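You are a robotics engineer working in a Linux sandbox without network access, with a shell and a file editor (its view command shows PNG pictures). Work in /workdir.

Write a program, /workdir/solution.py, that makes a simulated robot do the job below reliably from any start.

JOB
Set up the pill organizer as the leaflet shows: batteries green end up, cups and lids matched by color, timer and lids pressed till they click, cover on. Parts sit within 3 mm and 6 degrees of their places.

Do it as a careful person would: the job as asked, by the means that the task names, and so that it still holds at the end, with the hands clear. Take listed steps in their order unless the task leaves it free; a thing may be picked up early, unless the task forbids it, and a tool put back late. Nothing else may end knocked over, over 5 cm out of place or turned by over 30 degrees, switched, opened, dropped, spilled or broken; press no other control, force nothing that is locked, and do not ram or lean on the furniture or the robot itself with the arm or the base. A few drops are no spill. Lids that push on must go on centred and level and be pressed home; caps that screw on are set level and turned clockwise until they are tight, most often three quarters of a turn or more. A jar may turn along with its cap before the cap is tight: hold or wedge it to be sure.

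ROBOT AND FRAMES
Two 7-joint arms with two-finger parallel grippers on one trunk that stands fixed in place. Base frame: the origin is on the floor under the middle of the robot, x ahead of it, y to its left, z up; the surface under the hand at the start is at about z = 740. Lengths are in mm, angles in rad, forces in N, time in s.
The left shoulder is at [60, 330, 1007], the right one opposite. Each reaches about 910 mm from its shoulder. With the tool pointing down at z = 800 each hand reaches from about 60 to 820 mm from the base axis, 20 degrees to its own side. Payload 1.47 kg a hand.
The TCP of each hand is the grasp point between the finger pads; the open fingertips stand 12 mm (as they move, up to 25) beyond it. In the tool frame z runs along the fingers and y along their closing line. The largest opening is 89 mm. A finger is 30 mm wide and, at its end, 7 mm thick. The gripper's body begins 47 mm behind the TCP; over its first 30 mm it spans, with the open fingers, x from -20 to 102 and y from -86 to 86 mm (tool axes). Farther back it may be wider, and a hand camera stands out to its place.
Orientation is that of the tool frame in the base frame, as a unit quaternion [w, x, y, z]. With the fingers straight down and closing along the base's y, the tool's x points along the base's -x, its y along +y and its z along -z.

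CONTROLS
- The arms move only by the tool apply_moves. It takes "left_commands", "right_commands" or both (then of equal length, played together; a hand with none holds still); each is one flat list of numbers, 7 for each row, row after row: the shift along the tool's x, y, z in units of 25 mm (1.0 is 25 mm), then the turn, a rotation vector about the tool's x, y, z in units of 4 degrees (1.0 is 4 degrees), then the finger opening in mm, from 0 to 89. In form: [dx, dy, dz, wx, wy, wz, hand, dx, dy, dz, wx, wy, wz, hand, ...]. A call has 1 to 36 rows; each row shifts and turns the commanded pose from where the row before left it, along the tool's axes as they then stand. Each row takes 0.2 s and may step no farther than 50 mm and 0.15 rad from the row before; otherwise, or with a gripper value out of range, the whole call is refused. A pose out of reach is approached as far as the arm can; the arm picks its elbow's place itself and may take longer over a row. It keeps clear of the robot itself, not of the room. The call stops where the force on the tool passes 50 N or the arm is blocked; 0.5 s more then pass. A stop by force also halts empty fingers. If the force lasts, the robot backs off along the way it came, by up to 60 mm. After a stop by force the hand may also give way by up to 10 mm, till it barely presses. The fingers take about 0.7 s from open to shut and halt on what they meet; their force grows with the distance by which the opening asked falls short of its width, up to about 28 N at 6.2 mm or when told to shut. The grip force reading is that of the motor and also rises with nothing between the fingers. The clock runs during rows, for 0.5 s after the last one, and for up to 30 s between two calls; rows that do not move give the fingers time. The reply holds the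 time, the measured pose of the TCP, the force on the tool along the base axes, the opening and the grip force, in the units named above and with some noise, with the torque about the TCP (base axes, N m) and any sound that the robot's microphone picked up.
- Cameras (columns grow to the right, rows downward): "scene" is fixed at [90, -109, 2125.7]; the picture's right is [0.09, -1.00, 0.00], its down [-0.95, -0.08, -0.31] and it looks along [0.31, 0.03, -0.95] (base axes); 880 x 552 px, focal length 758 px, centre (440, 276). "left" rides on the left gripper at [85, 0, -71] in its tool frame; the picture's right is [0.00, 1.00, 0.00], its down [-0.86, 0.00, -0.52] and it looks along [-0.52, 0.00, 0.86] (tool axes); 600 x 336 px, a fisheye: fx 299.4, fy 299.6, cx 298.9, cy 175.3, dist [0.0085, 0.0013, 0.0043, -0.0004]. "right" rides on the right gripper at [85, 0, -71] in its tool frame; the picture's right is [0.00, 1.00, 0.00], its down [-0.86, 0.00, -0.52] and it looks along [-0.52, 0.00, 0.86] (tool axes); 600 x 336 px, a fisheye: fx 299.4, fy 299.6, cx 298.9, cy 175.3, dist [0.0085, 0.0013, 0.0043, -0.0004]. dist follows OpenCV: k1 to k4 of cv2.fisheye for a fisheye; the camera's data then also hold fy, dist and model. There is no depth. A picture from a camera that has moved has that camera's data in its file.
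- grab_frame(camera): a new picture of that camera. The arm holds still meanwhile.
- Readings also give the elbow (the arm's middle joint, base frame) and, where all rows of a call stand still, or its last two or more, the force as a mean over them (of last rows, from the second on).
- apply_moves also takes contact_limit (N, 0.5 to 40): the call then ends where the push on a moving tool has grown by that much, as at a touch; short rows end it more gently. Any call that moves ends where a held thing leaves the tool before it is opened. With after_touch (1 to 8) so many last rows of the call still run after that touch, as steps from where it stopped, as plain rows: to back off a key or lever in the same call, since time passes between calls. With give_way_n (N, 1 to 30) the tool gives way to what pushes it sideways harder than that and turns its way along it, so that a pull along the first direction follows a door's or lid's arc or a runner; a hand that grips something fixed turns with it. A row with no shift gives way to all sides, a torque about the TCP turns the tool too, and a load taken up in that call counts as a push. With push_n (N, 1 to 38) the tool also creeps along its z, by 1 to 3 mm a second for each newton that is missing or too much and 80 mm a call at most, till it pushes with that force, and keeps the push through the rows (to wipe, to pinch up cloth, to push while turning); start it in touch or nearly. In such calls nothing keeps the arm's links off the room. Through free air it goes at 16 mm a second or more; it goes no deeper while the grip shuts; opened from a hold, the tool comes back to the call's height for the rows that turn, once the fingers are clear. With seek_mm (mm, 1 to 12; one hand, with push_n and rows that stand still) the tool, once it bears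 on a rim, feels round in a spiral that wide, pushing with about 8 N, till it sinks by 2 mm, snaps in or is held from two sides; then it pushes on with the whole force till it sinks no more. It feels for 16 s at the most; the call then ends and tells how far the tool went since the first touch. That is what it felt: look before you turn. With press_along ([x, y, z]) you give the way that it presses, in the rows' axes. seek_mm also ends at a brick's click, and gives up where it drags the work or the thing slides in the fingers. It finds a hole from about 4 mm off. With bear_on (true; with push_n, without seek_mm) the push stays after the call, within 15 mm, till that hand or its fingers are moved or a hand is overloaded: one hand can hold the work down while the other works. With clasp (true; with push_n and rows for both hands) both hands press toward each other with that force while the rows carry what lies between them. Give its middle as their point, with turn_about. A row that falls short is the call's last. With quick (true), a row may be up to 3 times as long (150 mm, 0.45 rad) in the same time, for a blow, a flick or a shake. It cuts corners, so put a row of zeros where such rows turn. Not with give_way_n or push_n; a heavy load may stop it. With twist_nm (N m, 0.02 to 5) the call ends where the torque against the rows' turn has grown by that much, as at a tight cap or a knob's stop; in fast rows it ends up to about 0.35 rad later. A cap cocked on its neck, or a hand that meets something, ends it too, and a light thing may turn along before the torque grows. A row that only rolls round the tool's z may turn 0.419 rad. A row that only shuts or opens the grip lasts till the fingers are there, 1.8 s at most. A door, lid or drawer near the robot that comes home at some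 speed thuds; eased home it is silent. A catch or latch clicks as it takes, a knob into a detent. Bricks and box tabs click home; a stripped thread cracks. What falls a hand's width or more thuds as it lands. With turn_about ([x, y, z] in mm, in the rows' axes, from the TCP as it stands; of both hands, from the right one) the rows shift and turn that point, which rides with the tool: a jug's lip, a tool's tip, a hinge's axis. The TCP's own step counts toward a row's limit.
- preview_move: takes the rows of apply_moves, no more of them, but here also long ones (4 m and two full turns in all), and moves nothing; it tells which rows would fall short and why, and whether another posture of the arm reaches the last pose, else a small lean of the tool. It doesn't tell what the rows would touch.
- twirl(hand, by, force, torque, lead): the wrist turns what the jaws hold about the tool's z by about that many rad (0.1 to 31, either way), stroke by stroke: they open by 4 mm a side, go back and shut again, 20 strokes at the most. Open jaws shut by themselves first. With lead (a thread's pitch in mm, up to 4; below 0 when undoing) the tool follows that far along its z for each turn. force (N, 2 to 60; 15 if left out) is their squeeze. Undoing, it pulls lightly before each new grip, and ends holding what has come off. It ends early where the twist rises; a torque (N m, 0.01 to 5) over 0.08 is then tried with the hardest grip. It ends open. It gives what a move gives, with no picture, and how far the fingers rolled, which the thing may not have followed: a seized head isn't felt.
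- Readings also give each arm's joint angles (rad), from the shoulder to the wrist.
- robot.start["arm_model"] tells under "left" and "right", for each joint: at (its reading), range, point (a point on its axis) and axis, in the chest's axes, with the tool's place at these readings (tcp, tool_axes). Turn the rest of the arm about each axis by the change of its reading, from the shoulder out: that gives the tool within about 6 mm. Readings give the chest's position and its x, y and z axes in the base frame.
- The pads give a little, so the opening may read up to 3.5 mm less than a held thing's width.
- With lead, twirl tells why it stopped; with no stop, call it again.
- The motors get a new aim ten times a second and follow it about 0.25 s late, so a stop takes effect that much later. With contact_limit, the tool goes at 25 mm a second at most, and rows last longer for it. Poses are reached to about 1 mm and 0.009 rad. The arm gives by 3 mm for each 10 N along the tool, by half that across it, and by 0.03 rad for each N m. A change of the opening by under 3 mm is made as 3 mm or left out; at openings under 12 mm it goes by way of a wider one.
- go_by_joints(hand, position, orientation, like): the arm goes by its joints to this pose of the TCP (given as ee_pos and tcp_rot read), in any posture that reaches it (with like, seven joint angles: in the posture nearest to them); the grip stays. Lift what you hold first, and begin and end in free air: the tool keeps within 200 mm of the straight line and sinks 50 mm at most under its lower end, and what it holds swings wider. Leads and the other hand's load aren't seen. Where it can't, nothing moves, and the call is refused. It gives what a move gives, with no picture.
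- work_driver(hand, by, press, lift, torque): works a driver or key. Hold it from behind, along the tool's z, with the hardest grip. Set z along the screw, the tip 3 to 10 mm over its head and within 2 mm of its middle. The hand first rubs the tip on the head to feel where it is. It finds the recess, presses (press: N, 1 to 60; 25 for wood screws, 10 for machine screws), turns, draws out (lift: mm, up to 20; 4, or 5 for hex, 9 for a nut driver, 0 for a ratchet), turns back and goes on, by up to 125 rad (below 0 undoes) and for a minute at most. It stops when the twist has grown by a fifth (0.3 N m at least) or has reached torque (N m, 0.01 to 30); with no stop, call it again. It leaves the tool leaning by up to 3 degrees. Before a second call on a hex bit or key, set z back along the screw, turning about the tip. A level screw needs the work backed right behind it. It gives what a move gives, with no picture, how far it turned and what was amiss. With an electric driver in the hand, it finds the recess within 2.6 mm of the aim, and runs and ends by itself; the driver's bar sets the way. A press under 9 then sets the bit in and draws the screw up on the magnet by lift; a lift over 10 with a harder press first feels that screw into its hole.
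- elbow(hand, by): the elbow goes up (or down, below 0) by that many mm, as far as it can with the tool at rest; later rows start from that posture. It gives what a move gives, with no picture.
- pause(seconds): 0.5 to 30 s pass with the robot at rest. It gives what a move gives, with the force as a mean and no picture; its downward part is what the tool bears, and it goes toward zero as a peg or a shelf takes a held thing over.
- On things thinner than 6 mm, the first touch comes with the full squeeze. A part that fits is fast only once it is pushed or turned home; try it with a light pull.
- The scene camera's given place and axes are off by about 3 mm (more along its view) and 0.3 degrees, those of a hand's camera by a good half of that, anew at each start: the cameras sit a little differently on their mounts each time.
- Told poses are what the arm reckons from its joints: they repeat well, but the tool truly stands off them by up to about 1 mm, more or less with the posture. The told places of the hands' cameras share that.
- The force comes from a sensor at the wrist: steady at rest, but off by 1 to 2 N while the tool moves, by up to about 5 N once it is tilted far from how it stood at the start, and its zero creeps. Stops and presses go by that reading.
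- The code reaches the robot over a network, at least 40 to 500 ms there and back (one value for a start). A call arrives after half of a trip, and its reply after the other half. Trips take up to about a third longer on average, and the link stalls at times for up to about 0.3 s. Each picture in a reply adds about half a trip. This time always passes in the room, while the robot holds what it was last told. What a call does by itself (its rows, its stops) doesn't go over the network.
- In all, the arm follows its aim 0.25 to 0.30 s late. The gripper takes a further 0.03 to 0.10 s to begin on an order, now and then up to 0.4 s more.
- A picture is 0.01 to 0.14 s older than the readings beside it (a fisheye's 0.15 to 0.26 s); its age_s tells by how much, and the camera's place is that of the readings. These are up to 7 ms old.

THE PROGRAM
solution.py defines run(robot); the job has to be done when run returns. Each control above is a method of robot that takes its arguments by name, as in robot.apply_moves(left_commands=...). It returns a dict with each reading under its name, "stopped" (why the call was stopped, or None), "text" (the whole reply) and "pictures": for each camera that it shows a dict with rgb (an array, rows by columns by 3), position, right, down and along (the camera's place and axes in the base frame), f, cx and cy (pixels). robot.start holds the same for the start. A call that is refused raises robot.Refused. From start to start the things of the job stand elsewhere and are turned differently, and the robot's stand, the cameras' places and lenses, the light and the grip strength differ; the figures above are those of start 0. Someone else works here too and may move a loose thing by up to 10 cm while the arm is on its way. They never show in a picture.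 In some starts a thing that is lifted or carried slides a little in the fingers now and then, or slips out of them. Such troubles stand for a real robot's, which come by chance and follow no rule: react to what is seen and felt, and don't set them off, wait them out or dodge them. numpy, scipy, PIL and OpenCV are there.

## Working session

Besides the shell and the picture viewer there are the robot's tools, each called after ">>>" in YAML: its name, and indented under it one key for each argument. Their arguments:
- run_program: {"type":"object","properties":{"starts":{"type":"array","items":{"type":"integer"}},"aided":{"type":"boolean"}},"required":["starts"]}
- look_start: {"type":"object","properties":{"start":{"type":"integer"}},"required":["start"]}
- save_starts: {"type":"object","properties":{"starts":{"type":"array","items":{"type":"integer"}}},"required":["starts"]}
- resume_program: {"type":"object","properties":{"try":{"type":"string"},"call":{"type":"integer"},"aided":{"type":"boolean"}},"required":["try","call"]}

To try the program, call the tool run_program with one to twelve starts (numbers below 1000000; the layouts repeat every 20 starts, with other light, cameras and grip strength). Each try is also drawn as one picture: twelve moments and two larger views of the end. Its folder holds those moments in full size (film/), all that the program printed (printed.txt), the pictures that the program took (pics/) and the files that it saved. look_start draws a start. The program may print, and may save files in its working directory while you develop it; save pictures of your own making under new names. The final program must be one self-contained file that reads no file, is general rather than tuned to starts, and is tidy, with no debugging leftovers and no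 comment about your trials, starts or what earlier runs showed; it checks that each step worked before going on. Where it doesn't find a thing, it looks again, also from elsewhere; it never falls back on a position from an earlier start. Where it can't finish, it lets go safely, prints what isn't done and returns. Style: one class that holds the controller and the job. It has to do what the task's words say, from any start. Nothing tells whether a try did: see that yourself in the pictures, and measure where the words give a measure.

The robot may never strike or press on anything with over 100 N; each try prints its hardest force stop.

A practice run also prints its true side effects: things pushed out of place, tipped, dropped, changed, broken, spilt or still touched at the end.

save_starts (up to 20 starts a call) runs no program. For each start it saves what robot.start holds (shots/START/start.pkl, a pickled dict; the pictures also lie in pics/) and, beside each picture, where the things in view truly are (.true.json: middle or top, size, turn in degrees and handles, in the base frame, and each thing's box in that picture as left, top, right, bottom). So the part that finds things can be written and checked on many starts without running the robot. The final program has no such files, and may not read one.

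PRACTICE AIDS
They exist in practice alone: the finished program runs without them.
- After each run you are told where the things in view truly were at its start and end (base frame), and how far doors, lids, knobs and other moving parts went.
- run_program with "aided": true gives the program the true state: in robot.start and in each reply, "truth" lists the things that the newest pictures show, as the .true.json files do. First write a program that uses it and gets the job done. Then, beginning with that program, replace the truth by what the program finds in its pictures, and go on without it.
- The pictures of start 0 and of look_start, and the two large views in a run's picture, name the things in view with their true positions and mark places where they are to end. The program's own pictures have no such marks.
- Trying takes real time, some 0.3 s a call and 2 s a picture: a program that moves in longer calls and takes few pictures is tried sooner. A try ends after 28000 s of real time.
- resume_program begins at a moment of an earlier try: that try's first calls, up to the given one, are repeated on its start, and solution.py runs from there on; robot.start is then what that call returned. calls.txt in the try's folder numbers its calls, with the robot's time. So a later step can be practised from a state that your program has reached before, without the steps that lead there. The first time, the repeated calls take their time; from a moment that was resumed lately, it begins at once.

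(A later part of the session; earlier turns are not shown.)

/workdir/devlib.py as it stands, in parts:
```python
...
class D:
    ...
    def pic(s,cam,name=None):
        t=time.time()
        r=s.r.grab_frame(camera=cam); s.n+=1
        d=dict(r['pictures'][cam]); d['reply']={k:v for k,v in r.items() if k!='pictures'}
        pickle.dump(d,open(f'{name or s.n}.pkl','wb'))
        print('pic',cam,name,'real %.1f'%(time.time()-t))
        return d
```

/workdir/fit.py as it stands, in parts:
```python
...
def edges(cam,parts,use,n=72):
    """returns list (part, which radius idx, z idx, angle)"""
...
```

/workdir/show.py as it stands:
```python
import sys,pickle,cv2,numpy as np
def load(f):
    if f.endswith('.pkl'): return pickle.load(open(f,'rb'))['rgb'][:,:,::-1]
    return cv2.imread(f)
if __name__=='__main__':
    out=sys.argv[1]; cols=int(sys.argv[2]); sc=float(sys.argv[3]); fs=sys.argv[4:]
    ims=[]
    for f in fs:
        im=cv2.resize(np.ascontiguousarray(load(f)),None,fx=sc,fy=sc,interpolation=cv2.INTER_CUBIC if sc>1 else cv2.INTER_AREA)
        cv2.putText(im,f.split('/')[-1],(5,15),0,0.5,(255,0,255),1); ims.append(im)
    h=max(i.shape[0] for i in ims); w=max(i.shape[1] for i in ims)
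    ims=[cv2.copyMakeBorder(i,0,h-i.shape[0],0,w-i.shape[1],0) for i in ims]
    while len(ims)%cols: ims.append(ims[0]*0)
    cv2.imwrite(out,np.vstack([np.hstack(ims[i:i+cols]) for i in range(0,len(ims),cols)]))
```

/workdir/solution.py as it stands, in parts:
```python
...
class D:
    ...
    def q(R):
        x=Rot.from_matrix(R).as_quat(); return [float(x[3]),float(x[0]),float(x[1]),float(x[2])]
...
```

View /workdir/v/s0.png

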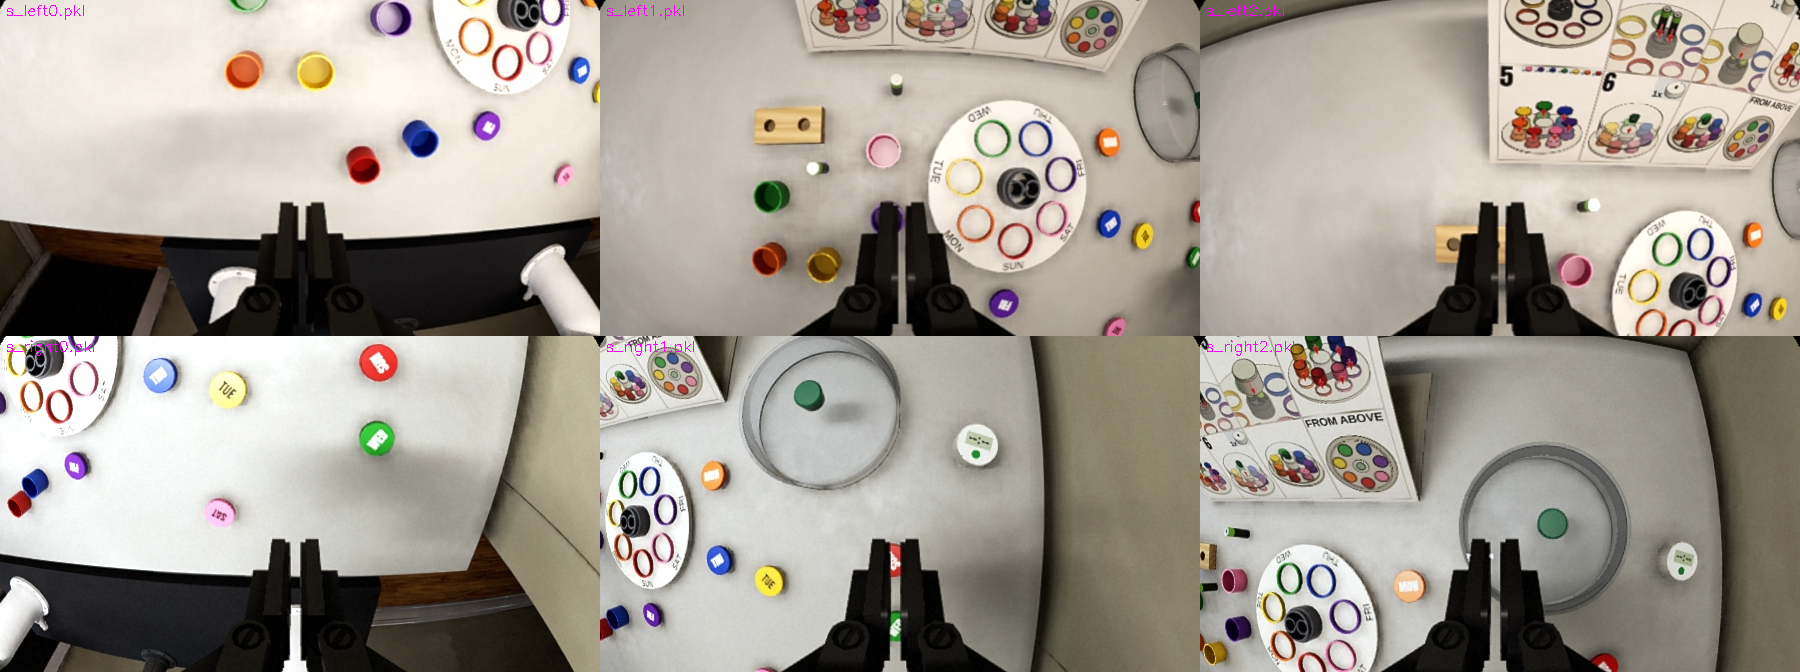

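View /workdir/v/s11.png

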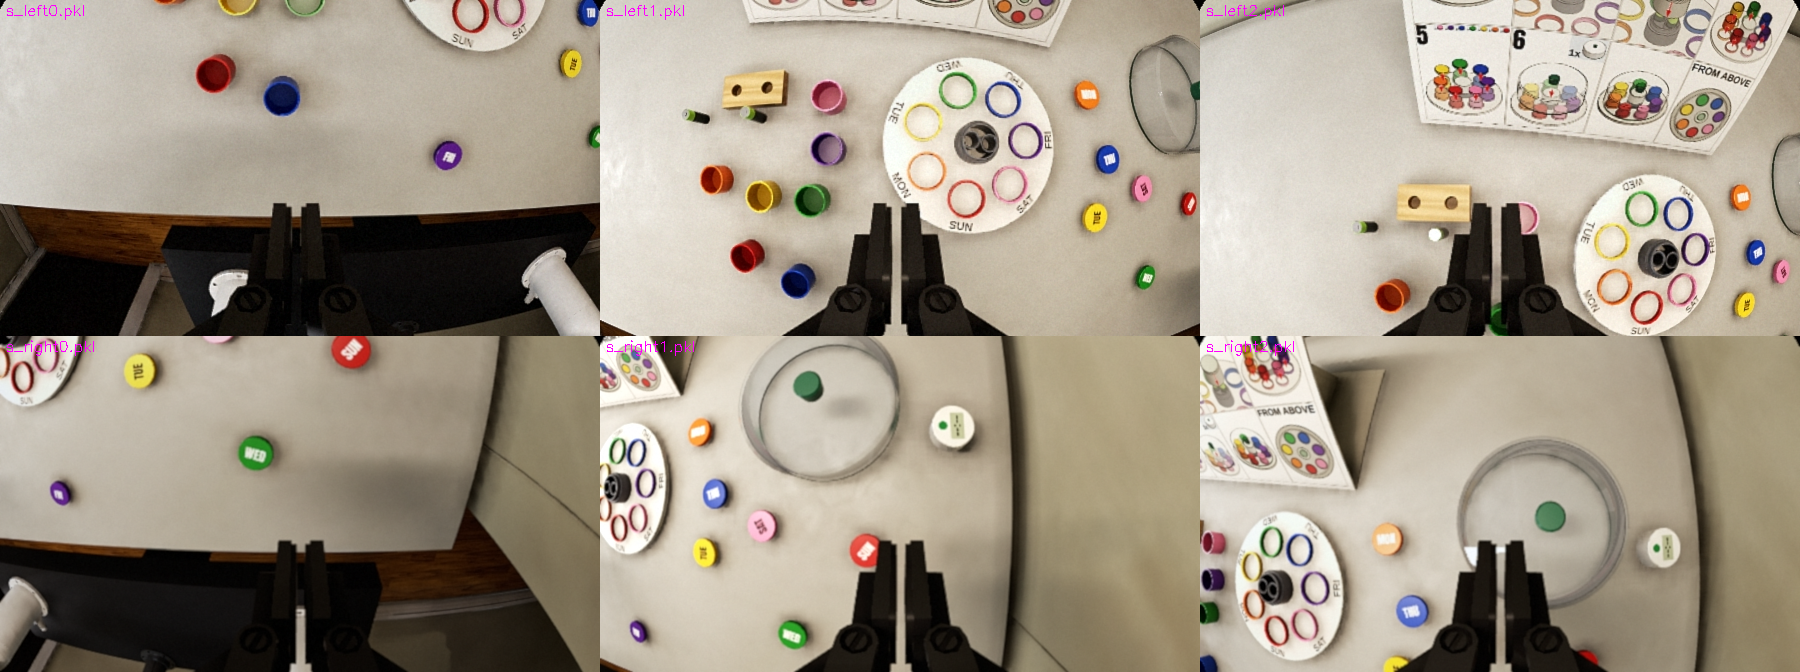

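View /workdir/start0/pics/000_scene.png

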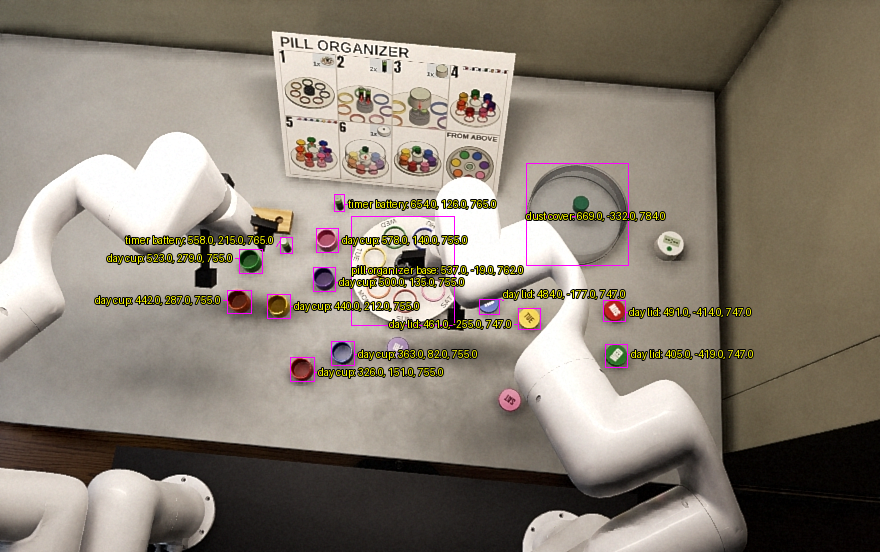

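```bash
cd /workdir && ls runs/004_start0/*.pkl | xargs -n1 basename | tr '\n' ' '; R=runs/004_start0; python3 show.py v/a.png 3 1 $R/bat_hover.pkl $R/bat_held.pkl $R/bat_over.pkl $R/cup_hover.pkl $R/cup_held.pkl $R/cup_over.pkl $R/lid_hover.pkl $R/lid_held.pkl $R/lid_over.pkl $R/lid_done.pkl $R/timer1.pkl $R/cover1.pkl; python3 -c "
import pickle
d=pickle.load(open('shots/0/start.pkl','rb'))
print(d.keys()); print({k:v for k,v in d['pictures']['left'].items() if k!='rgb'})
for h in ('left','right'): print(d['arm_model'][h])
"
```

```text
bat_done.pkl bat_held.pkl bat_hover.pkl bat_in.pkl bat_over.pkl cover0.pkl cover1.pkl cup_done.pkl cup_held.pkl cup_hover.pkl cup_in.pkl cup_over.pkl lid_done.pkl lid_held.pkl lid_hover.pkl lid_in.pkl lid_over.pkl lid_touch.pkl scene.pkl timer0.pkl timer1.pkl timer2.pkl dict_keys(['stopped', 'text', 'time_s', 'left_ee_pos', 'left_tcp_rot', 'left_ft_force', 'left_ft_torque', 'left_gripper_width', 'left_grip_force', 'left_joint angles', 'left_elbow', 'right_ee_pos', 'right_tcp_rot', 'right_ft_force', 'right_ft_torque', 'right_gripper_width', 'right_grip_force', 'right_joint angles', 'right_elbow', 'chest position', 'chest axes', 'pictures', 'arm_model'])
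{'position': array([ 392.1,  240.8, 1085.3]), 'right': array([-8.e-04,  1.e+00, -4.e-04]), 'down': array([8.555e-01, 8.000e-04, 5.178e-01]), 'along': array([ 5.178e-01,  1.000e-04, -8.555e-01]), 'f': 299.4, 'cx': 298.9, 'cy': 175.3, 'fy': 299.6, 'dist': array([ 0.0085,  0.0013,  0.0043, -0.0004]), 'model': 'fisheye', 'age_s': 0.205}
{'at': [1.56416, -0.50457, -1.13307, 2.06542, -0.46862, 1.33186, -2.53893], 'range': [[-3.05433, 3.05433], [-2.02458, 2.05949], [-3.05433, 3.05433], [-0.05236, 3.15905], [-3.05433, 3.05433], [-1.65806, 3.10669], [-3.05433, 3.05433]], 'point': [[60.0, 330.0, 0.0], [60.0, 330.0, 0.0], [59.1, 471.6, 256.5], [106.7, 452.5, 267.2], [414.2, 283.4, 253.9], [414.2, 283.4, 253.9], [477.0, 240.3, 157.1]], 'axis': [[0.0, 0.0, -1.0], [1.0, 0.0066, 0.0], [0.0032, -0.4834, -0.8754], [0.4186, 0.7956, -0.4379], [-0.8009, 0.5507, 0.2352], [0.5669, 0.8238, 0.0013], [-0.002, -0.0002, 1.0]], 'slides': [False, False, False, False, False, False, False], 'tcp': [477.3, 240.4, 7.3], 'tool_axes': [[-1.0, 0.0001, -0.002], [0.0001, 1.0, 0.0002], [0.002, 0.0002, -1.0]]}
{'at': [0.63425, -0.12078, -0.12531, 2.02406, -0.01623, 1.23761, -2.62707], 'range': [[-3.05433, 3.05433], [-2.02458, 2.05949], [-3.05433, 3.05433], [-0.05236, 3.15905], [-3.05433, 3.05433], [-1.65806, 3.10669], [-3.05433, 3.05433]], 'point': [[60.0, -330.0, 0.0], [60.0, -330.0, 0.0], [31.6, -350.9, 290.9], [77.1, -325.6, 297.1], [381.4, -154.7, 258.3], [381.4, -154.7, 258.3], [447.6, -117.3, 161.3]], 'axis': [[0.0, 0.0, 1.0], [-0.5925, 0.8055, 0.0], [-0.0971, -0.0714, 0.9927], [-0.488, 0.8727, 0.0151], [0.8224, 0.4655, -0.3271], [-0.4926, 0.8702, -0.0002], [0.0, -0.0002, -1.0]], 'slides': [False, False, False, False, False, False, False], 'tcp': [447.6, -117.4, 11.5], 'tool_axes': [[-1.0, -0.0005, 0.0],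 [-0.0005, 1.0, -0.0002], [0.0, -0.0002, -1.0]]}
```

View /workdir/v/a.png

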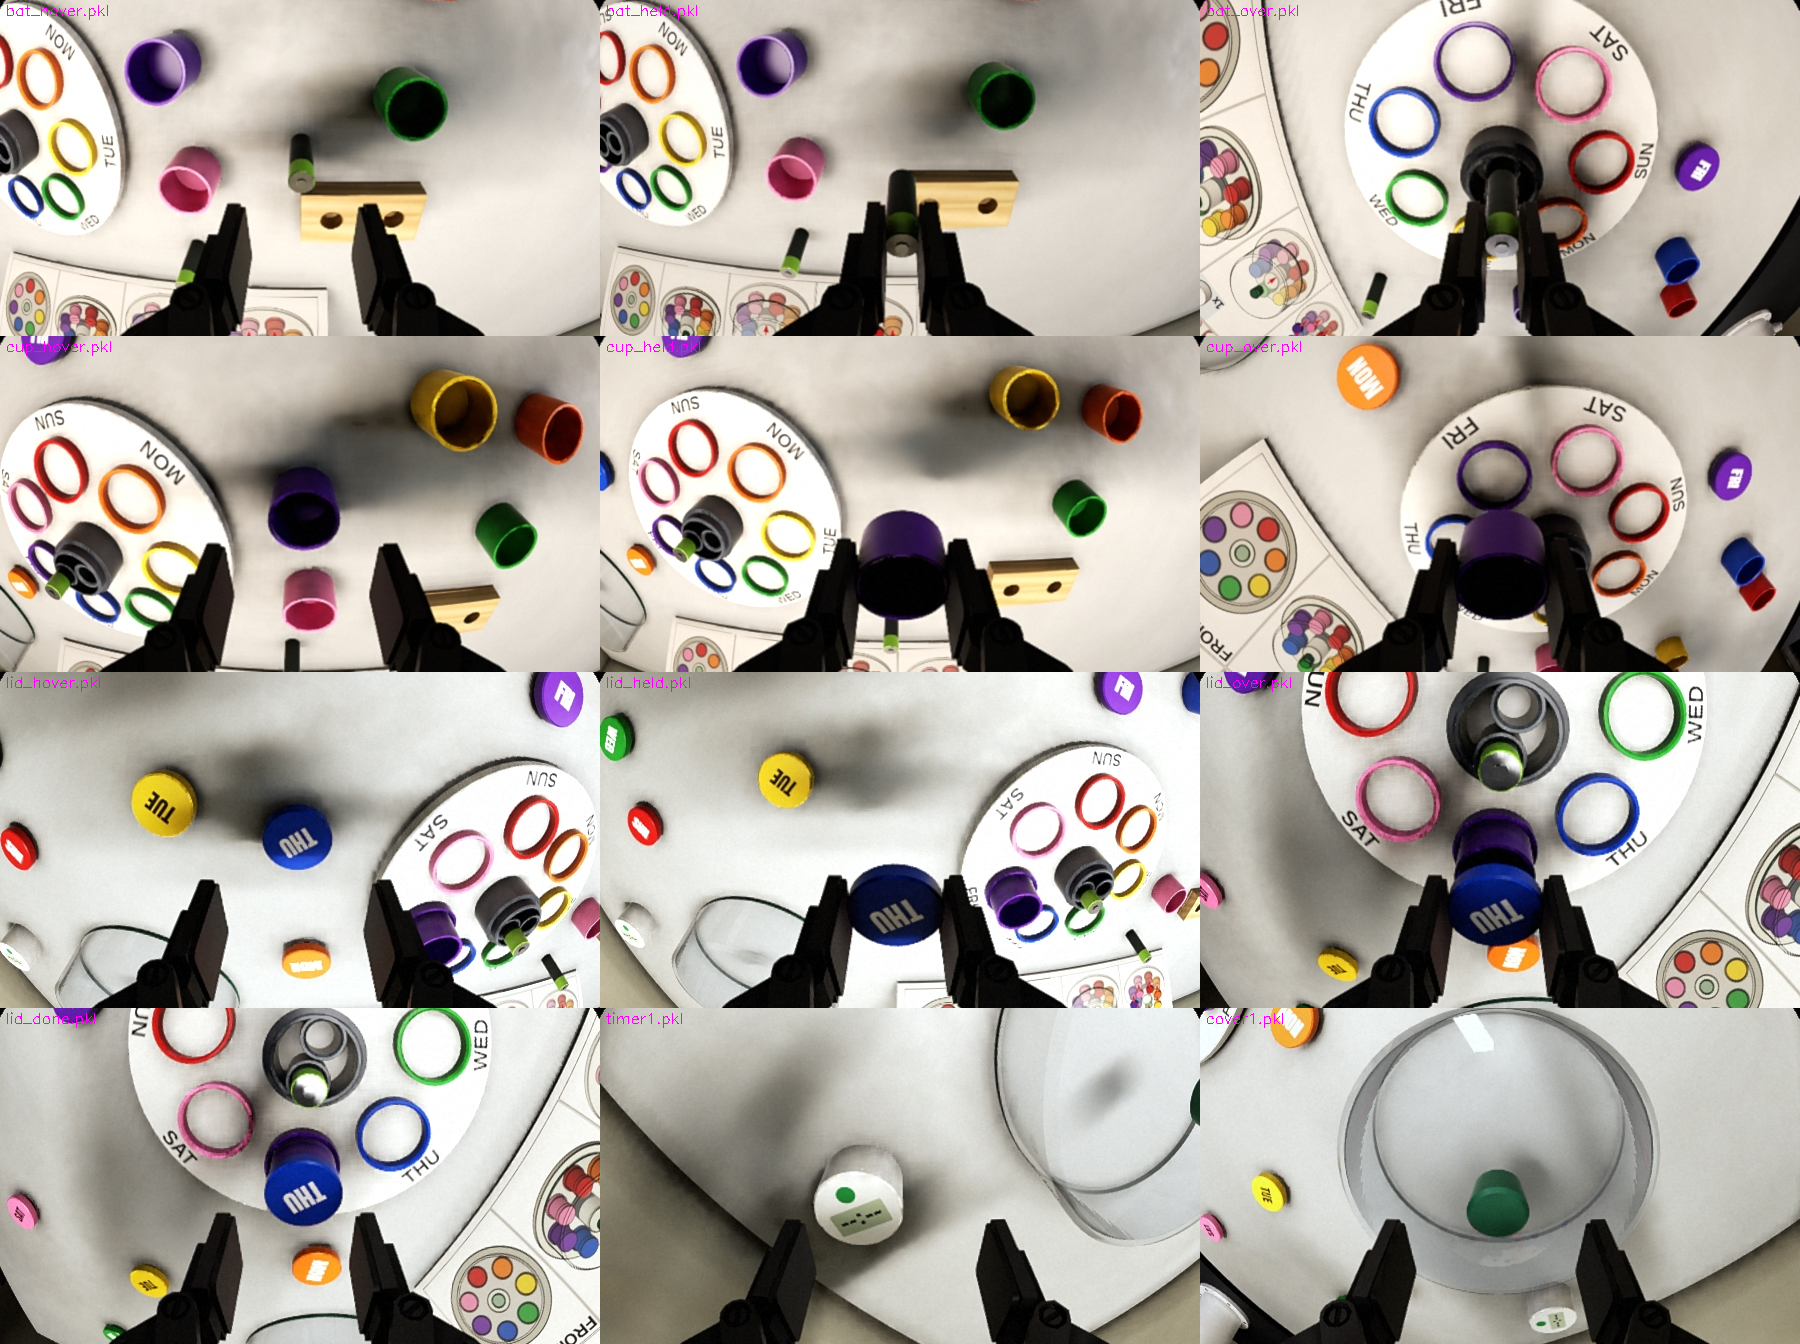

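```bash
mkdir -p /workdir/src && cd /workdir && cat > src/a_head.py <<'EOF'
"""Sets up the pill organizer: batteries, timer, cups, lids and cover, in the leaflet's order.

Everything is found in the hand cameras' pictures by fitting the outlines of the parts, which
are all stacks of round pieces. Lengths are in mm, angles in rad and hues in degrees.
"""
import colorsys
import itertools
from types import SimpleNamespace

import cv2
import numpy as np
from scipy.optimize import least_squares, linear_sum_assignment
from scipy.spatial.transform import Rotation

HANDS = ("left", "right")
UP = np.array([0.0, 0.0, 1.0])
TABLE = 740.0

# The days' colours, clockwise round the base: name, hue, half the range of hues, saturation, value.
DAYS = (("red", 2, 13, 0.9, 0.65), ("orange", 23, 15, 0.9, 0.8), ("yellow", 50, 19, 0.85, 0.8),
        ("green", 114, 24, 0.85, 0.5), ("blue", 229, 20, 0.85, 0.6), ("purple", 272, 25, 0.8, 0.55),
        ("pink", 328, 26, 0.5, 0.85))
LIME = ("lime", 82, 20, 0.7, 0.6)
TEAL = ("teal", 146, 24, 0.65, 0.45)
WHITE, GREY, BLACK = (0.9, 0.9, 0.9), (0.7, 0.7, 0.7), (0.12, 0.12, 0.12)

# Each kind of part: its radius and height, the radius where it is gripped, how far below its top
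# the fingers reach, and the height of its underside over the base's plate once it is in place.
KINDS = {
    "battery": SimpleNamespace(radius=7.0, height=50.5, grip=7.0, bite=12.0, seat=0.0),
    "timer": SimpleNamespace(radius=24.2, height=35.0, grip=24.2, bite=16.0, seat=22.0),
    "cup": SimpleNamespace(radius=19.0, height=30.0, grip=19.0, bite=14.0, seat=0.0),
    "lid": SimpleNamespace(radius=20.0, height=14.0, grip=20.0, bite=7.5, seat=24.0),
    "cover": SimpleNamespace(radius=93.5, height=88.0, grip=13.7, bite=14.0, seat=0.0),
}
PLATE_RADIUS, PLATE_HEIGHT, RING_CIRCLE, TUBE_OFFSET = 107.5, 14.0, 66.0, 10.0
LEAFLET_WIDTH, LEAFLET_HEIGHT, LEAFLET_LEAN = 420.0, 300.0, np.radians(29)


# ---------------------------------------------------------------------------------- shapes

def turned(vector):
    return Rotation.from_rotvec(vector).as_matrix()


def changed(record, **fields):
    return SimpleNamespace(**{**vars(record), **fields})


def paint(colour):
    return colorsys.hsv_to_rgb(colour[1] / 360, colour[3], colour[4])


def piece(outer, low, high, rgb, inner=0.0, x=0.0, y=0.0):
    """A solid or hollow cylinder along the z axis of the body that it belongs to."""
    return [x, y, outer, inner, low, high, *rgb]


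def make_part(kind, day, middle, axes=np.eye(3)):
    """A part, with its origin in its middle. Cups and lids have a day, and so a colour."""
    if kind == "battery":
        pieces = [piece(7, -25.2, 11, BLACK), piece(7, 11, 24.5, paint(LIME)), piece(6, 24.5, 25.2, GREY)]
    elif kind == "timer":
        pieces = [piece(24.2, -17.5, 17.5, WHITE), piece(5, 17.5, 17.8, paint(TEAL), x=11.7)]
    elif kind == "cup":
        pieces = [piece(19, -15, 15, paint(DAYS[day]))]
    elif kind == "lid":
        pieces = [piece(20, -1, 7, paint(DAYS[day])), piece(16.5, -7, -1, paint(DAYS[day]))]
    else:
        pieces = [piece(13.7, 24, 44, paint(TEAL))]
    return SimpleNamespace(kind=kind, day=day, pieces=np.array(pieces), p=np.array(middle, float), R=axes)


def seat_offset(kind, index):
    """Where a part's middle belongs, in the frame of the base: x points to the first day."""
    z = KINDS[kind].seat + KINDS[kind].height / 2
    if kind in ("cup", "lid"):
        angle = -2 * np.pi * index / len(DAYS)
        return np.array([RING_CIRCLE * np.cos(angle), RING_CIRCLE * np.sin(angle), z])
    return np.array([0.0, TUBE_OFFSET * (1 - 2 * index) if kind == "battery" else 0.0, z])


def make_base(p, axes, seated):
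    """The base, with its origin on its plate, and the parts (kind, index) that sit in it."""
    pieces = [piece(PLATE_RADIUS, -PLATE_HEIGHT, 0, WHITE), piece(24.3, 0, 22, BLACK), piece(21, 22, 30, BLACK)]
    for day, colour in enumerate(DAYS):
        x, y, _ = seat_offset("cup", day)
        pieces.append(piece(22.4, 0, 7, paint(colour), 19.55, x, y))
    for kind, index in seated:
        x, y, z = seat_offset(kind, index)
        own = make_part(kind, index, (0, 0, 0)).pieces[:1 if kind == "timer" else None]
        pieces.extend(own + [x, y, 0, 0, z, z, 0, 0, 0])
    return SimpleNamespace(kind="base", pieces=np.array(pieces), p=p, R=axes)


def fingertip(opening):
    """How far the fingertips stand beyond the TCP."""
    return np.sqrt(55.0 ** 2 - (opening / 2 - 9) ** 2) - 30.04


def box_surface(xs, ys, zs, spacing):
    grids = [np.linspace(a, b, int(np.ceil(abs(b - a) / spacing)) + 1) for a, b in (xs, ys, zs)]
    points = np.stack(np.meshgrid(*grids, indexing="ij"), -1)
    inside = np.zeros(points.shape[:3], bool)
    inside[1:-1, 1:-1, 1:-1] = True
    return points[~inside]


def finger_boxes(opening, margin=0.0):
    """Points on the boxes that hold the two fingers, in the tool frame."""
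    tip, half = fingertip(opening), opening / 2
    steps = ((0, 20, 7), (20, 40, 12), (40, 53, 19), (53, 68, 33))
    return [box_surface((-15 - margin, 15 + margin), (side * (half - margin), side * (half + thick + margin)),
                        (tip - far, tip - near + margin), 7)
            for near, far, thick in steps for side in (-1, 1)]

EOF
cat > src/b_vision.py <<'EOF'

# ---------------------------------------------------------------------------------- pictures

def camera_axes(picture):
    u, _, v = np.linalg.svd(np.array([picture["right"], picture["down"], picture["along"]], float).T)
    return u @ v


def make_view(picture, mount, correction, opening):
    """A white-balanced fisheye picture with the poses of its camera and of the tool."""
    rgb = np.asarray(picture["rgb"], np.float32) / 255
    sample = rgb[::3, ::3].reshape(-1, 3)
    high, low = sample.max(1), sample.min(1)
    neutral = sample[(high > 0.35) & (high < 0.96) & (high - low < 0.25 * high)]
    if len(neutral) > 100:
        rgb = rgb / np.median(neutral / neutral.mean(1, keepdims=True), 0)
    axes, place = camera_axes(picture), np.array(picture["position"], float)
    tool_axes = axes @ mount.R.T
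    view = SimpleNamespace(p=place, R=axes, f=np.array([picture["f"], picture.get("fy", picture["f"])]),
                           c=np.array([picture["cx"], picture["cy"]]), k=np.array(picture["dist"]),
                           tool=SimpleNamespace(p=place - tool_axes @ mount.p, R=tool_axes),
                           tones=tones(rgb).astype(np.float32),
                           hsv=cv2.cvtColor(cv2.GaussianBlur(rgb, (0, 0), 0.8), cv2.COLOR_RGB2HSV))
    view = remounted(view, correction)
    usable = np.zeros(rgb.shape[:2], np.uint8)
    cv2.circle(usable, (int(view.c[0]), int(view.c[1])), int(1.07 * view.f[0]), 1, -1)
    usable[:3] = usable[-3:] = usable[:, :3] = usable[:, -3:] = 0
    for box in finger_boxes(opening, 1.5):
        corners = project(view, view.tool.p + box @ tool_axes.T)
        cv2.fillConvexPoly(usable, cv2.convexHull(np.round(corners).astype(np.int32)), 0)
    view.usable = usable > 0
    return view


def remounted(view, correction):
    """The view with its camera shifted and turned on its mount."""
    return changed(view, p=view.p + view.R @ correction[:3], R=view.R @ turned(correction[3:]))


def tones(rgb):
    """Brightness and two colour differences, which count more than it does."""
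    return np.asarray(rgb) @ np.array([[0.33, 1.0, 0.58], [0.45, -1.0, 0.58], [0.22, 0.0, -1.16]])


def lens(view, angle):
    square = angle * angle
    return 1 + square * (view.k[0] + square * (view.k[1] + square * (view.k[2] + square * view.k[3])))


def project(view, points):
    local = (points - view.p) @ view.R
    across = np.hypot(local[..., 0], local[..., 1]) + 1e-9
    angle = np.arctan2(across, local[..., 2])
    return local[..., :2] * (angle * lens(view, np.minimum(angle, 1.5)) / across)[..., None] * view.f + view.c


def rays(view, pixels):
    offset = (pixels - view.c) / view.f
    radius = np.hypot(offset[..., :1], offset[..., 1:]) + 1e-9
    angle = radius
    for _ in range(4):
        angle = radius / lens(view, np.minimum(angle, 1.5))
    return np.concatenate([offset * np.sin(angle) / radius, np.cos(angle)], -1) @ view.R.T


def at_height(view, pixels, z):
    """The points of a level plane that these pixels show."""
    directions = rays(view, pixels)
    return view.p + directions * (z - view.p[2]) / np.minimum(directions[..., 2:], -1e-3)


def sample(image, pixels):
    return cv2.remap(image.astype(np.float32, copy=False), pixels.astype(np.float32), None, cv2.INTER_LINEAR)


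def is_usable(view, pixels):
    columns, rows = np.round(pixels[..., 0]).astype(int), np.round(pixels[..., 1]).astype(int)
    return view.usable[rows.clip(0, view.usable.shape[0] - 1), columns.clip(0, view.usable.shape[1] - 1)]


def hue_gap(a, b):
    return (a - b + 180) % 360 - 180


def colourful(view, floor=0.22):
    saturation, value = view.hsv[..., 1], view.hsv[..., 2]
    return view.usable & (saturation * value > floor * (value + 0.12))


def coloured(view, colour):
    return colourful(view) & (np.abs(hue_gap(view.hsv[..., 0], colour[1])) < colour[2])


# ---------------------------------------------------------------------------------- outline fitting

def first_hit(origin, directions, bodies):
    """For each ray the number of the piece that it meets first, counted through all bodies, or -1."""
    depths = []
    for body in bodies:
        x, y, outer, inner, low, high = body.pieces[:, :6].T
        start, (dx, dy, dz) = (origin - body.p) @ body.R, (directions @ body.R).T[:, :, None]
        flat = dx * dx + dy * dy + 1e-12
        nearest = (dx * (x - start[0]) + dy * (y - start[1])) / flat
        miss = ((x - start[0]) ** 2 + (y - start[1]) ** 2) / flat - nearest ** 2
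        wall, bore = (np.sqrt(np.maximum(radius ** 2 / flat - miss, 0)) for radius in (outer, inner))
        first, second = (low - start[2]) / (dz + 1e-12), (high - start[2]) / (dz + 1e-12)
        enter = np.maximum(nearest - wall, np.minimum(first, second))
        leave = np.minimum(nearest + wall, np.maximum(first, second))
        enter = np.where(np.abs(enter - nearest) < bore, nearest + bore, enter)
        depths.append(np.where((enter < leave) & (enter > 0), enter, np.inf))
    depths = np.hstack(depths)
    return np.where(np.isfinite(depths.min(1)), depths.argmin(1), -1)


def outline(view, body, others=()):
    """The visible points of a body's outline, their normals in the picture and the change of tone there."""
    eye = (view.p - body.p) @ body.R
    points, tangents, owners = [], [], []
    for number, (x, y, outer, inner, low, high) in enumerate(body.pieces[:, :6]):
        for radius, z in itertools.product((outer, inner) if inner else (outer,), (low, high)):
            angles = np.linspace(0, 2 * np.pi, int(np.clip(2.5 * radius, 24, 100)), endpoint=False)
            cos, sin = np.cos(angles), np.sin(angles)
            points.append(np.stack([x + radius * cos, y + radius * sin, np.full_like(cos, z)], 1))
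            tangents.append(np.stack([-sin, cos, 0 * cos], 1))
            owners.append(np.full(len(cos), number))
        distance, heights = np.hypot(eye[0] - x, eye[1] - y), np.arange(low + 2, high - 1, 2.5)
        for side in (-1, 1) if distance > 1.2 * outer else ():
            angle = np.arctan2(eye[1] - y, eye[0] - x) + side * np.arccos(outer / distance)
            points.append([x + outer * np.cos(angle), y + outer * np.sin(angle), 0] + heights[:, None] * UP)
            tangents.append(np.tile(UP, (len(heights), 1)))
            owners.append(np.full(len(heights), number))
    points, tangents, owners = np.vstack(points), np.vstack(tangents), np.concatenate(owners)
    pixels = project(view, body.p + points @ body.R.T)
    normals = (project(view, body.p + (points + 0.1 * tangents) @ body.R.T) - pixels)[:, ::-1] * [1, -1]
    normals /= np.linalg.norm(normals, axis=1, keepdims=True) + 1e-12
    keep = np.flatnonzero(is_usable(view, pixels + 2 * normals) & is_usable(view, pixels - 2 * normals))
    bodies = [body, *others]

    def beside(step):
        return first_hit(view.p, rays(view, pixels[keep] + step * normals[keep]), bodies)

    behind, ahead = beside(-0.15), beside(0.15)
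    edge = (behind != ahead) & ((behind == owners[keep]) | (ahead == owners[keep]))
    keep, behind, ahead = keep[edge], behind[edge], ahead[edge]
    palette = tones(np.vstack([b.pieces[:, 6:] for b in bodies] + [GREY]))
    change = palette[ahead] - palette[behind]
    clear = (beside(-2) == behind) & (beside(2) == ahead) & (np.linalg.norm(change, axis=1) > 0.1)
    return SimpleNamespace(points=points[keep[clear]], normals=normals[keep[clear]], change=change[clear])


def find_edges(view, pixels, edge, reach):
    """How far along its normal each point's edge lies in the picture, and how strong it is."""
    steps = np.arange(-reach - 1, reach + 1.01, 0.25)
    line = pixels[:, None] + edge.normals[:, None] * steps[:, None]
    profile, steps = sample(view.tones, line), steps[4:-4]
    slope = (profile[:, 8:] - profile[:, :-8]) * (edge.change / np.linalg.norm(edge.change, axis=1)[:, None])[:, None]
    brightness = np.where(np.abs(edge.change[:, :1]) < 0.3, np.abs(slope[..., 0]), slope[..., 0])
    response = (brightness + slope[..., 1] + slope[..., 2]) * is_usable(view, line[:, 4:-4])
    best = (response * (1 - 0.3 * np.abs(steps) / reach)).argmax(1)
    strength = response[np.arange(len(best)), best]
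    weight = np.maximum(response - 0.6 * strength[:, None], 0) * (np.abs(steps - steps[best][:, None]) < 1.6)
    return (weight * steps).sum(1) / (weight.sum(1) + 1e-9), strength


def support(views, body, others=(), within=1.3):
    """The share of a body's outline that the pictures show where it should be, and its point count."""
    found = total = 0
    for view in views:
        edge = outline(view, body, others)
        if len(edge.points):
            offset, strength = find_edges(view, project(view, body.p + edge.points @ body.R.T), edge, within + 2)
            found += np.sum((np.abs(offset) < within) & (strength > 0.045))
            total += len(offset)
    return found / (total + 8), total


def fit(views, body, freedom, others=(), reaches=(8, 4, 2.5, 2.5), frame=np.eye(3)):
    """Moves a body till its outline lies on the pictures' edges.

    freedom tells how far it may be off along and round the three axes of frame, and may go on
    with the same for the camera's mount. The result carries its score and the mount's correction.
    """
    freedom = np.pad(np.array(freedom, float), (0, 12 - len(freedom)))
    free, values = freedom > 0, np.zeros(np.count_nonzero(freedom))

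    def posed(values):
        change = np.zeros(12)
        change[free] = values * freedom[free]
        return changed(body, p=body.p + frame @ change[:3], R=turned(frame @ change[3:6]) @ body.R,
                       correction=change[6:])

    def pixels_of(view, moved, edge):
        return project(remounted(view, moved.correction) if free[6] else view, moved.p + edge.points @ moved.R.T)

    def residuals(values, seen):
        moved = posed(values)
        return np.concatenate([((pixels_of(view, moved, edge) - found) * edge.normals).sum(1) * weight
                               for view, edge, found, weight in seen] + [0.5 * values])

    for reach in reaches:
        moved, seen = posed(values), []
        for view in views:
            edge = outline(remounted(view, moved.correction), moved, others)
            if len(edge.points) >= 6:
                pixels = pixels_of(view, moved, edge)
                offset, strength = find_edges(view, pixels, edge, reach)
                seen.append((view, edge, pixels + edge.normals * offset[:, None], np.clip(strength / 0.2, 0, 1)))
        values = least_squares(residuals, values, args=(seen,), loss="cauchy", f_scale=reach / 5,
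                               xtol=1e-3, ftol=1e-4, max_nfev=15).x
    moved = posed(values)
    moved.score, moved.count = support([remounted(view, moved.correction) for view in views], moved, others)
    return moved

EOF
cat > build.sh <<'EOF'
#!/bin/bash
cd /workdir && cat src/[a-z]_*.py > sol.py
EOF
chmod +x build.sh; ./build.sh
cat > dv.py <<'EOF'
import pickle, numpy as np, cv2, json, glob, time
from sol import *
import sol
np.set_printoptions(suppress=True,linewidth=200,precision=2)
def qm(q): return Rotation.from_quat([q[1],q[2],q[3],q[0]]).as_matrix()
def mount_of(start,h):
    R=qm(start[h+'_tcp_rot']); pic=start['pictures'][h]
    return SimpleNamespace(p=(np.array(pic['position'])-start[h+'_ee_pos'])@R,R=R.T@camera_axes(pic))
def loadv(f,s,h,w,corr=np.zeros(6)):
    d=pickle.load(open(f,'rb')); v=make_view(d,mount_of(pickle.load(open(f'shots/{s}/start.pkl','rb')),h),corr,w); v.rgb=d['rgb']; return v
def draw(v,bodies,others=(),sc=2,crop=None,gamma=0.7):
    im=(255*(v.rgb[:,:,::-1]/255.)**gamma).astype(np.uint8)
    im[~v.usable]=im[~v.usable]//2+np.array([60,0,0],np.uint8)
    im=cv2.resize(im,None,fx=sc,fy=sc,interpolation=cv2.INTER_CUBIC)
    for b in bodies:
        e=outline(v,b,[o for o in others if o is not b])
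        if not len(e.points): continue
        px=project(v,b.p+e.points@b.R.T); off,st=find_edges(v,px,e,3.3)
        for u,o,s in zip(px,off,st):
            cv2.circle(im,(int(round((u[0]+.5)*sc-.5)),int(round((u[1]+.5)*sc-.5))),1 if sc>1.5 else 0,(0,255,0) if abs(o)<1.3 and s>0.045 else (255,0,255),-1)
    if crop is not None:
        c,h=crop; u=project(v,np.array(c,float))*sc; im=cv2.getRectSubPix(im,(int(2*h*sc),int(2*h*sc)),(float(u[0]),float(u[1])))
    return im
def montage(ims,cols,out='v/a.png'):
    h=max(i.shape[0] for i in ims); w=max(i.shape[1] for i in ims)
    ims=[cv2.copyMakeBorder(i,0,h-i.shape[0],0,w-i.shape[1],0) for i in ims]
    while len(ims)%cols: ims.append(ims[0]*0)
    cv2.imwrite(out,np.vstack([np.hstack(ims[i:i+cols]) for i in range(0,len(ims),cols)]))
EOF
cat > t1.py <<'EOF'
from dv import *
R='runs/003_start0/'
vs=[loadv(R+n+'.pkl',0,'right',w) for n,w in [('base_hi',89),('base_mid',89),('base_lo',89),('base_lo90',89),('base_lo0',89)]]
b=make_base(np.array([537,-19,754.]),turned(UP*np.radians(182)),[])
t=time.time(); b1=fit(vs,b,[5,5,0,0,0,.1,3,3,3,.01,.01,.01]); print(b1.p,b1.correction[:3],np.degrees(b1.correction[3:]),b1.score,b1.count,time.time()-t)
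c=b1.correction
for v in vs:
    t=time.time(); f=fit([remounted(v,c)],b,[5,5,3,0,0,.1]); print(f.p,np.degrees(np.arctan2(f.R[1,0],f.R[0,0])),f.score,f.count,time.time()-t)
R='runs/004_start0/'
ims=[]
for n,h,w,kind,day,p in [('lid_hover','right',70,'lid',4,(484,-177,747)),('timer1','right',89,'timer',0,None),('cover1','right',89,'cover',0,(669,-332,784)),('bat_hover','left',50,'battery',0,(558,215,765.2)),('cup_hover','left',70,'cup',5,(500,135,755))]:
    v=loadv(R+n+'.pkl',0,h,w,c if h=='right' else np.zeros(6))
    if p is None:
        m=coloured(v,TEAL); m[:,450:]=0; d=at_height(v,np.argwhere(m).mean(0)[::-1],775.)
        cand=[make_part('timer',0,d-turned(UP*a)@[11.7,0,17.5],turned(UP*a)) for a in np.arange(16)*np.pi/8]
        sc=[support([v],x,within=2.5)[0] for x in cand]; print(np.array(sc)); part=cand[np.argmax(sc)]
    else: part=make_part(kind,day,p)
    t=time.time(); f=fit([v],part,[5,5,0,0,0,.5*(kind=='timer')]); f2=fit([v],f,[5,5,5,0,0,.5*(kind=='timer')]); print(n,f.p,f.score,f2.p,f2.score,f.count,time.time()-t)
    ims.append(draw(v,[f],sc=1.5))
for n,h,w,kind,day in [('lid_held','right',39.6,'lid',4),('cup_held','left',37.2,'cup',5),('bat_held','left',14,'battery',0)]:
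    v=loadv(R+n+'.pkl',0,h,w,c if h=='right' else np.zeros(6))
    K=KINDS[kind]; part=make_part(kind,day,v.tool.p-UP*(fingertip(w)-K.bite+K.height/2))
    f=fit([v],part,[3,1,3],reaches=(12,6,3,2.5)); f2=fit([v],f,[3,1,3,0,.1,0],frame=v.tool.R); print(n,(f.p-v.tool.p)@v.tool.R,f.score,(f2.p-v.tool.p)@v.tool.R,np.degrees(Rotation.from_matrix(f2.R).as_rotvec()),f2.score,f.count)
    ims.append(draw(v,[f],sc=1.5))
montage(ims,2)
EOF
python3 t1.py
```

```text
[536.44 -19.24 754.  ] [ 0.54 -0.06  0.66] [-0.32  0.44 -0.52] 0.9350442879854645 4395 0.4677393436431885
[536.37 -19.24 753.95] -177.20802708002245 0.9365750528541226 938 0.07487249374389648
[536.66 -19.21 754.01] -177.23030871116612 0.9269102990033222 895 0.0743718147277832
[536.37 -19.14 753.58] -177.2241245013564 0.9020556227327691 819 0.08734893798828125
[536.37 -19.37 754.09] -177.1515645422534 0.9501133786848073 874 0.07577896118164062
[536.67 -19.18 754.29] -177.1222430734327 0.9314285714285714 867 0.07219886779785156
lid_hover [ 483.04 -176.98  747.  ] 0.6363636363636364 [ 485.34 -176.61  743.47] 0.8787878787878788 58 0.035215139389038086
[0.29 0.34 0.31 0.3  0.35 0.38 0.42 0.59 0.56 0.41 0.36 0.39 0.3  0.35 0.33 0.3 ]
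timer1 [ 625.99 -511.58  757.5 ] 0.8110236220472441 [ 626.59 -512.24  756.3 ] 0.8740157480314961 119 0.045874595642089844
cover1 [ 670.08 -332.12  784.  ] 0.6206896551724138 [ 669.97 -332.27  783.73] 0.6206896551724138 50 0.03576827049255371
bat_hover [556.16 216.27 765.2 ] 0.8048780487804879 [558.81 216.21 759.93] 0.8780487804878049 74 0.042510271072387695
cup_hover [499.57 136.76 755.  ] 0.8641975308641975 [501.07 136.81 753.02] 0.8625 73 0.06299567222595215
lid_held [-1.78  0.01 25.33] 0.7714285714285715 [-1.85  0.01 25.4 ] [-0.   -0.07 -0.  ] 0.7714285714285715 27
cup_held [-1.29  1.56 26.82] 0.8297872340425532 [-1.48  1.6  26.8 ] [-0.    2.   -0.01] 0.8297872340425532 39
bat_held [-0.87  1.81 41.12] 0.7818181818181819 [-0.76  1.82 40.96] [-0.   -0.13 -0.  ] 0.7818181818181819 47
```

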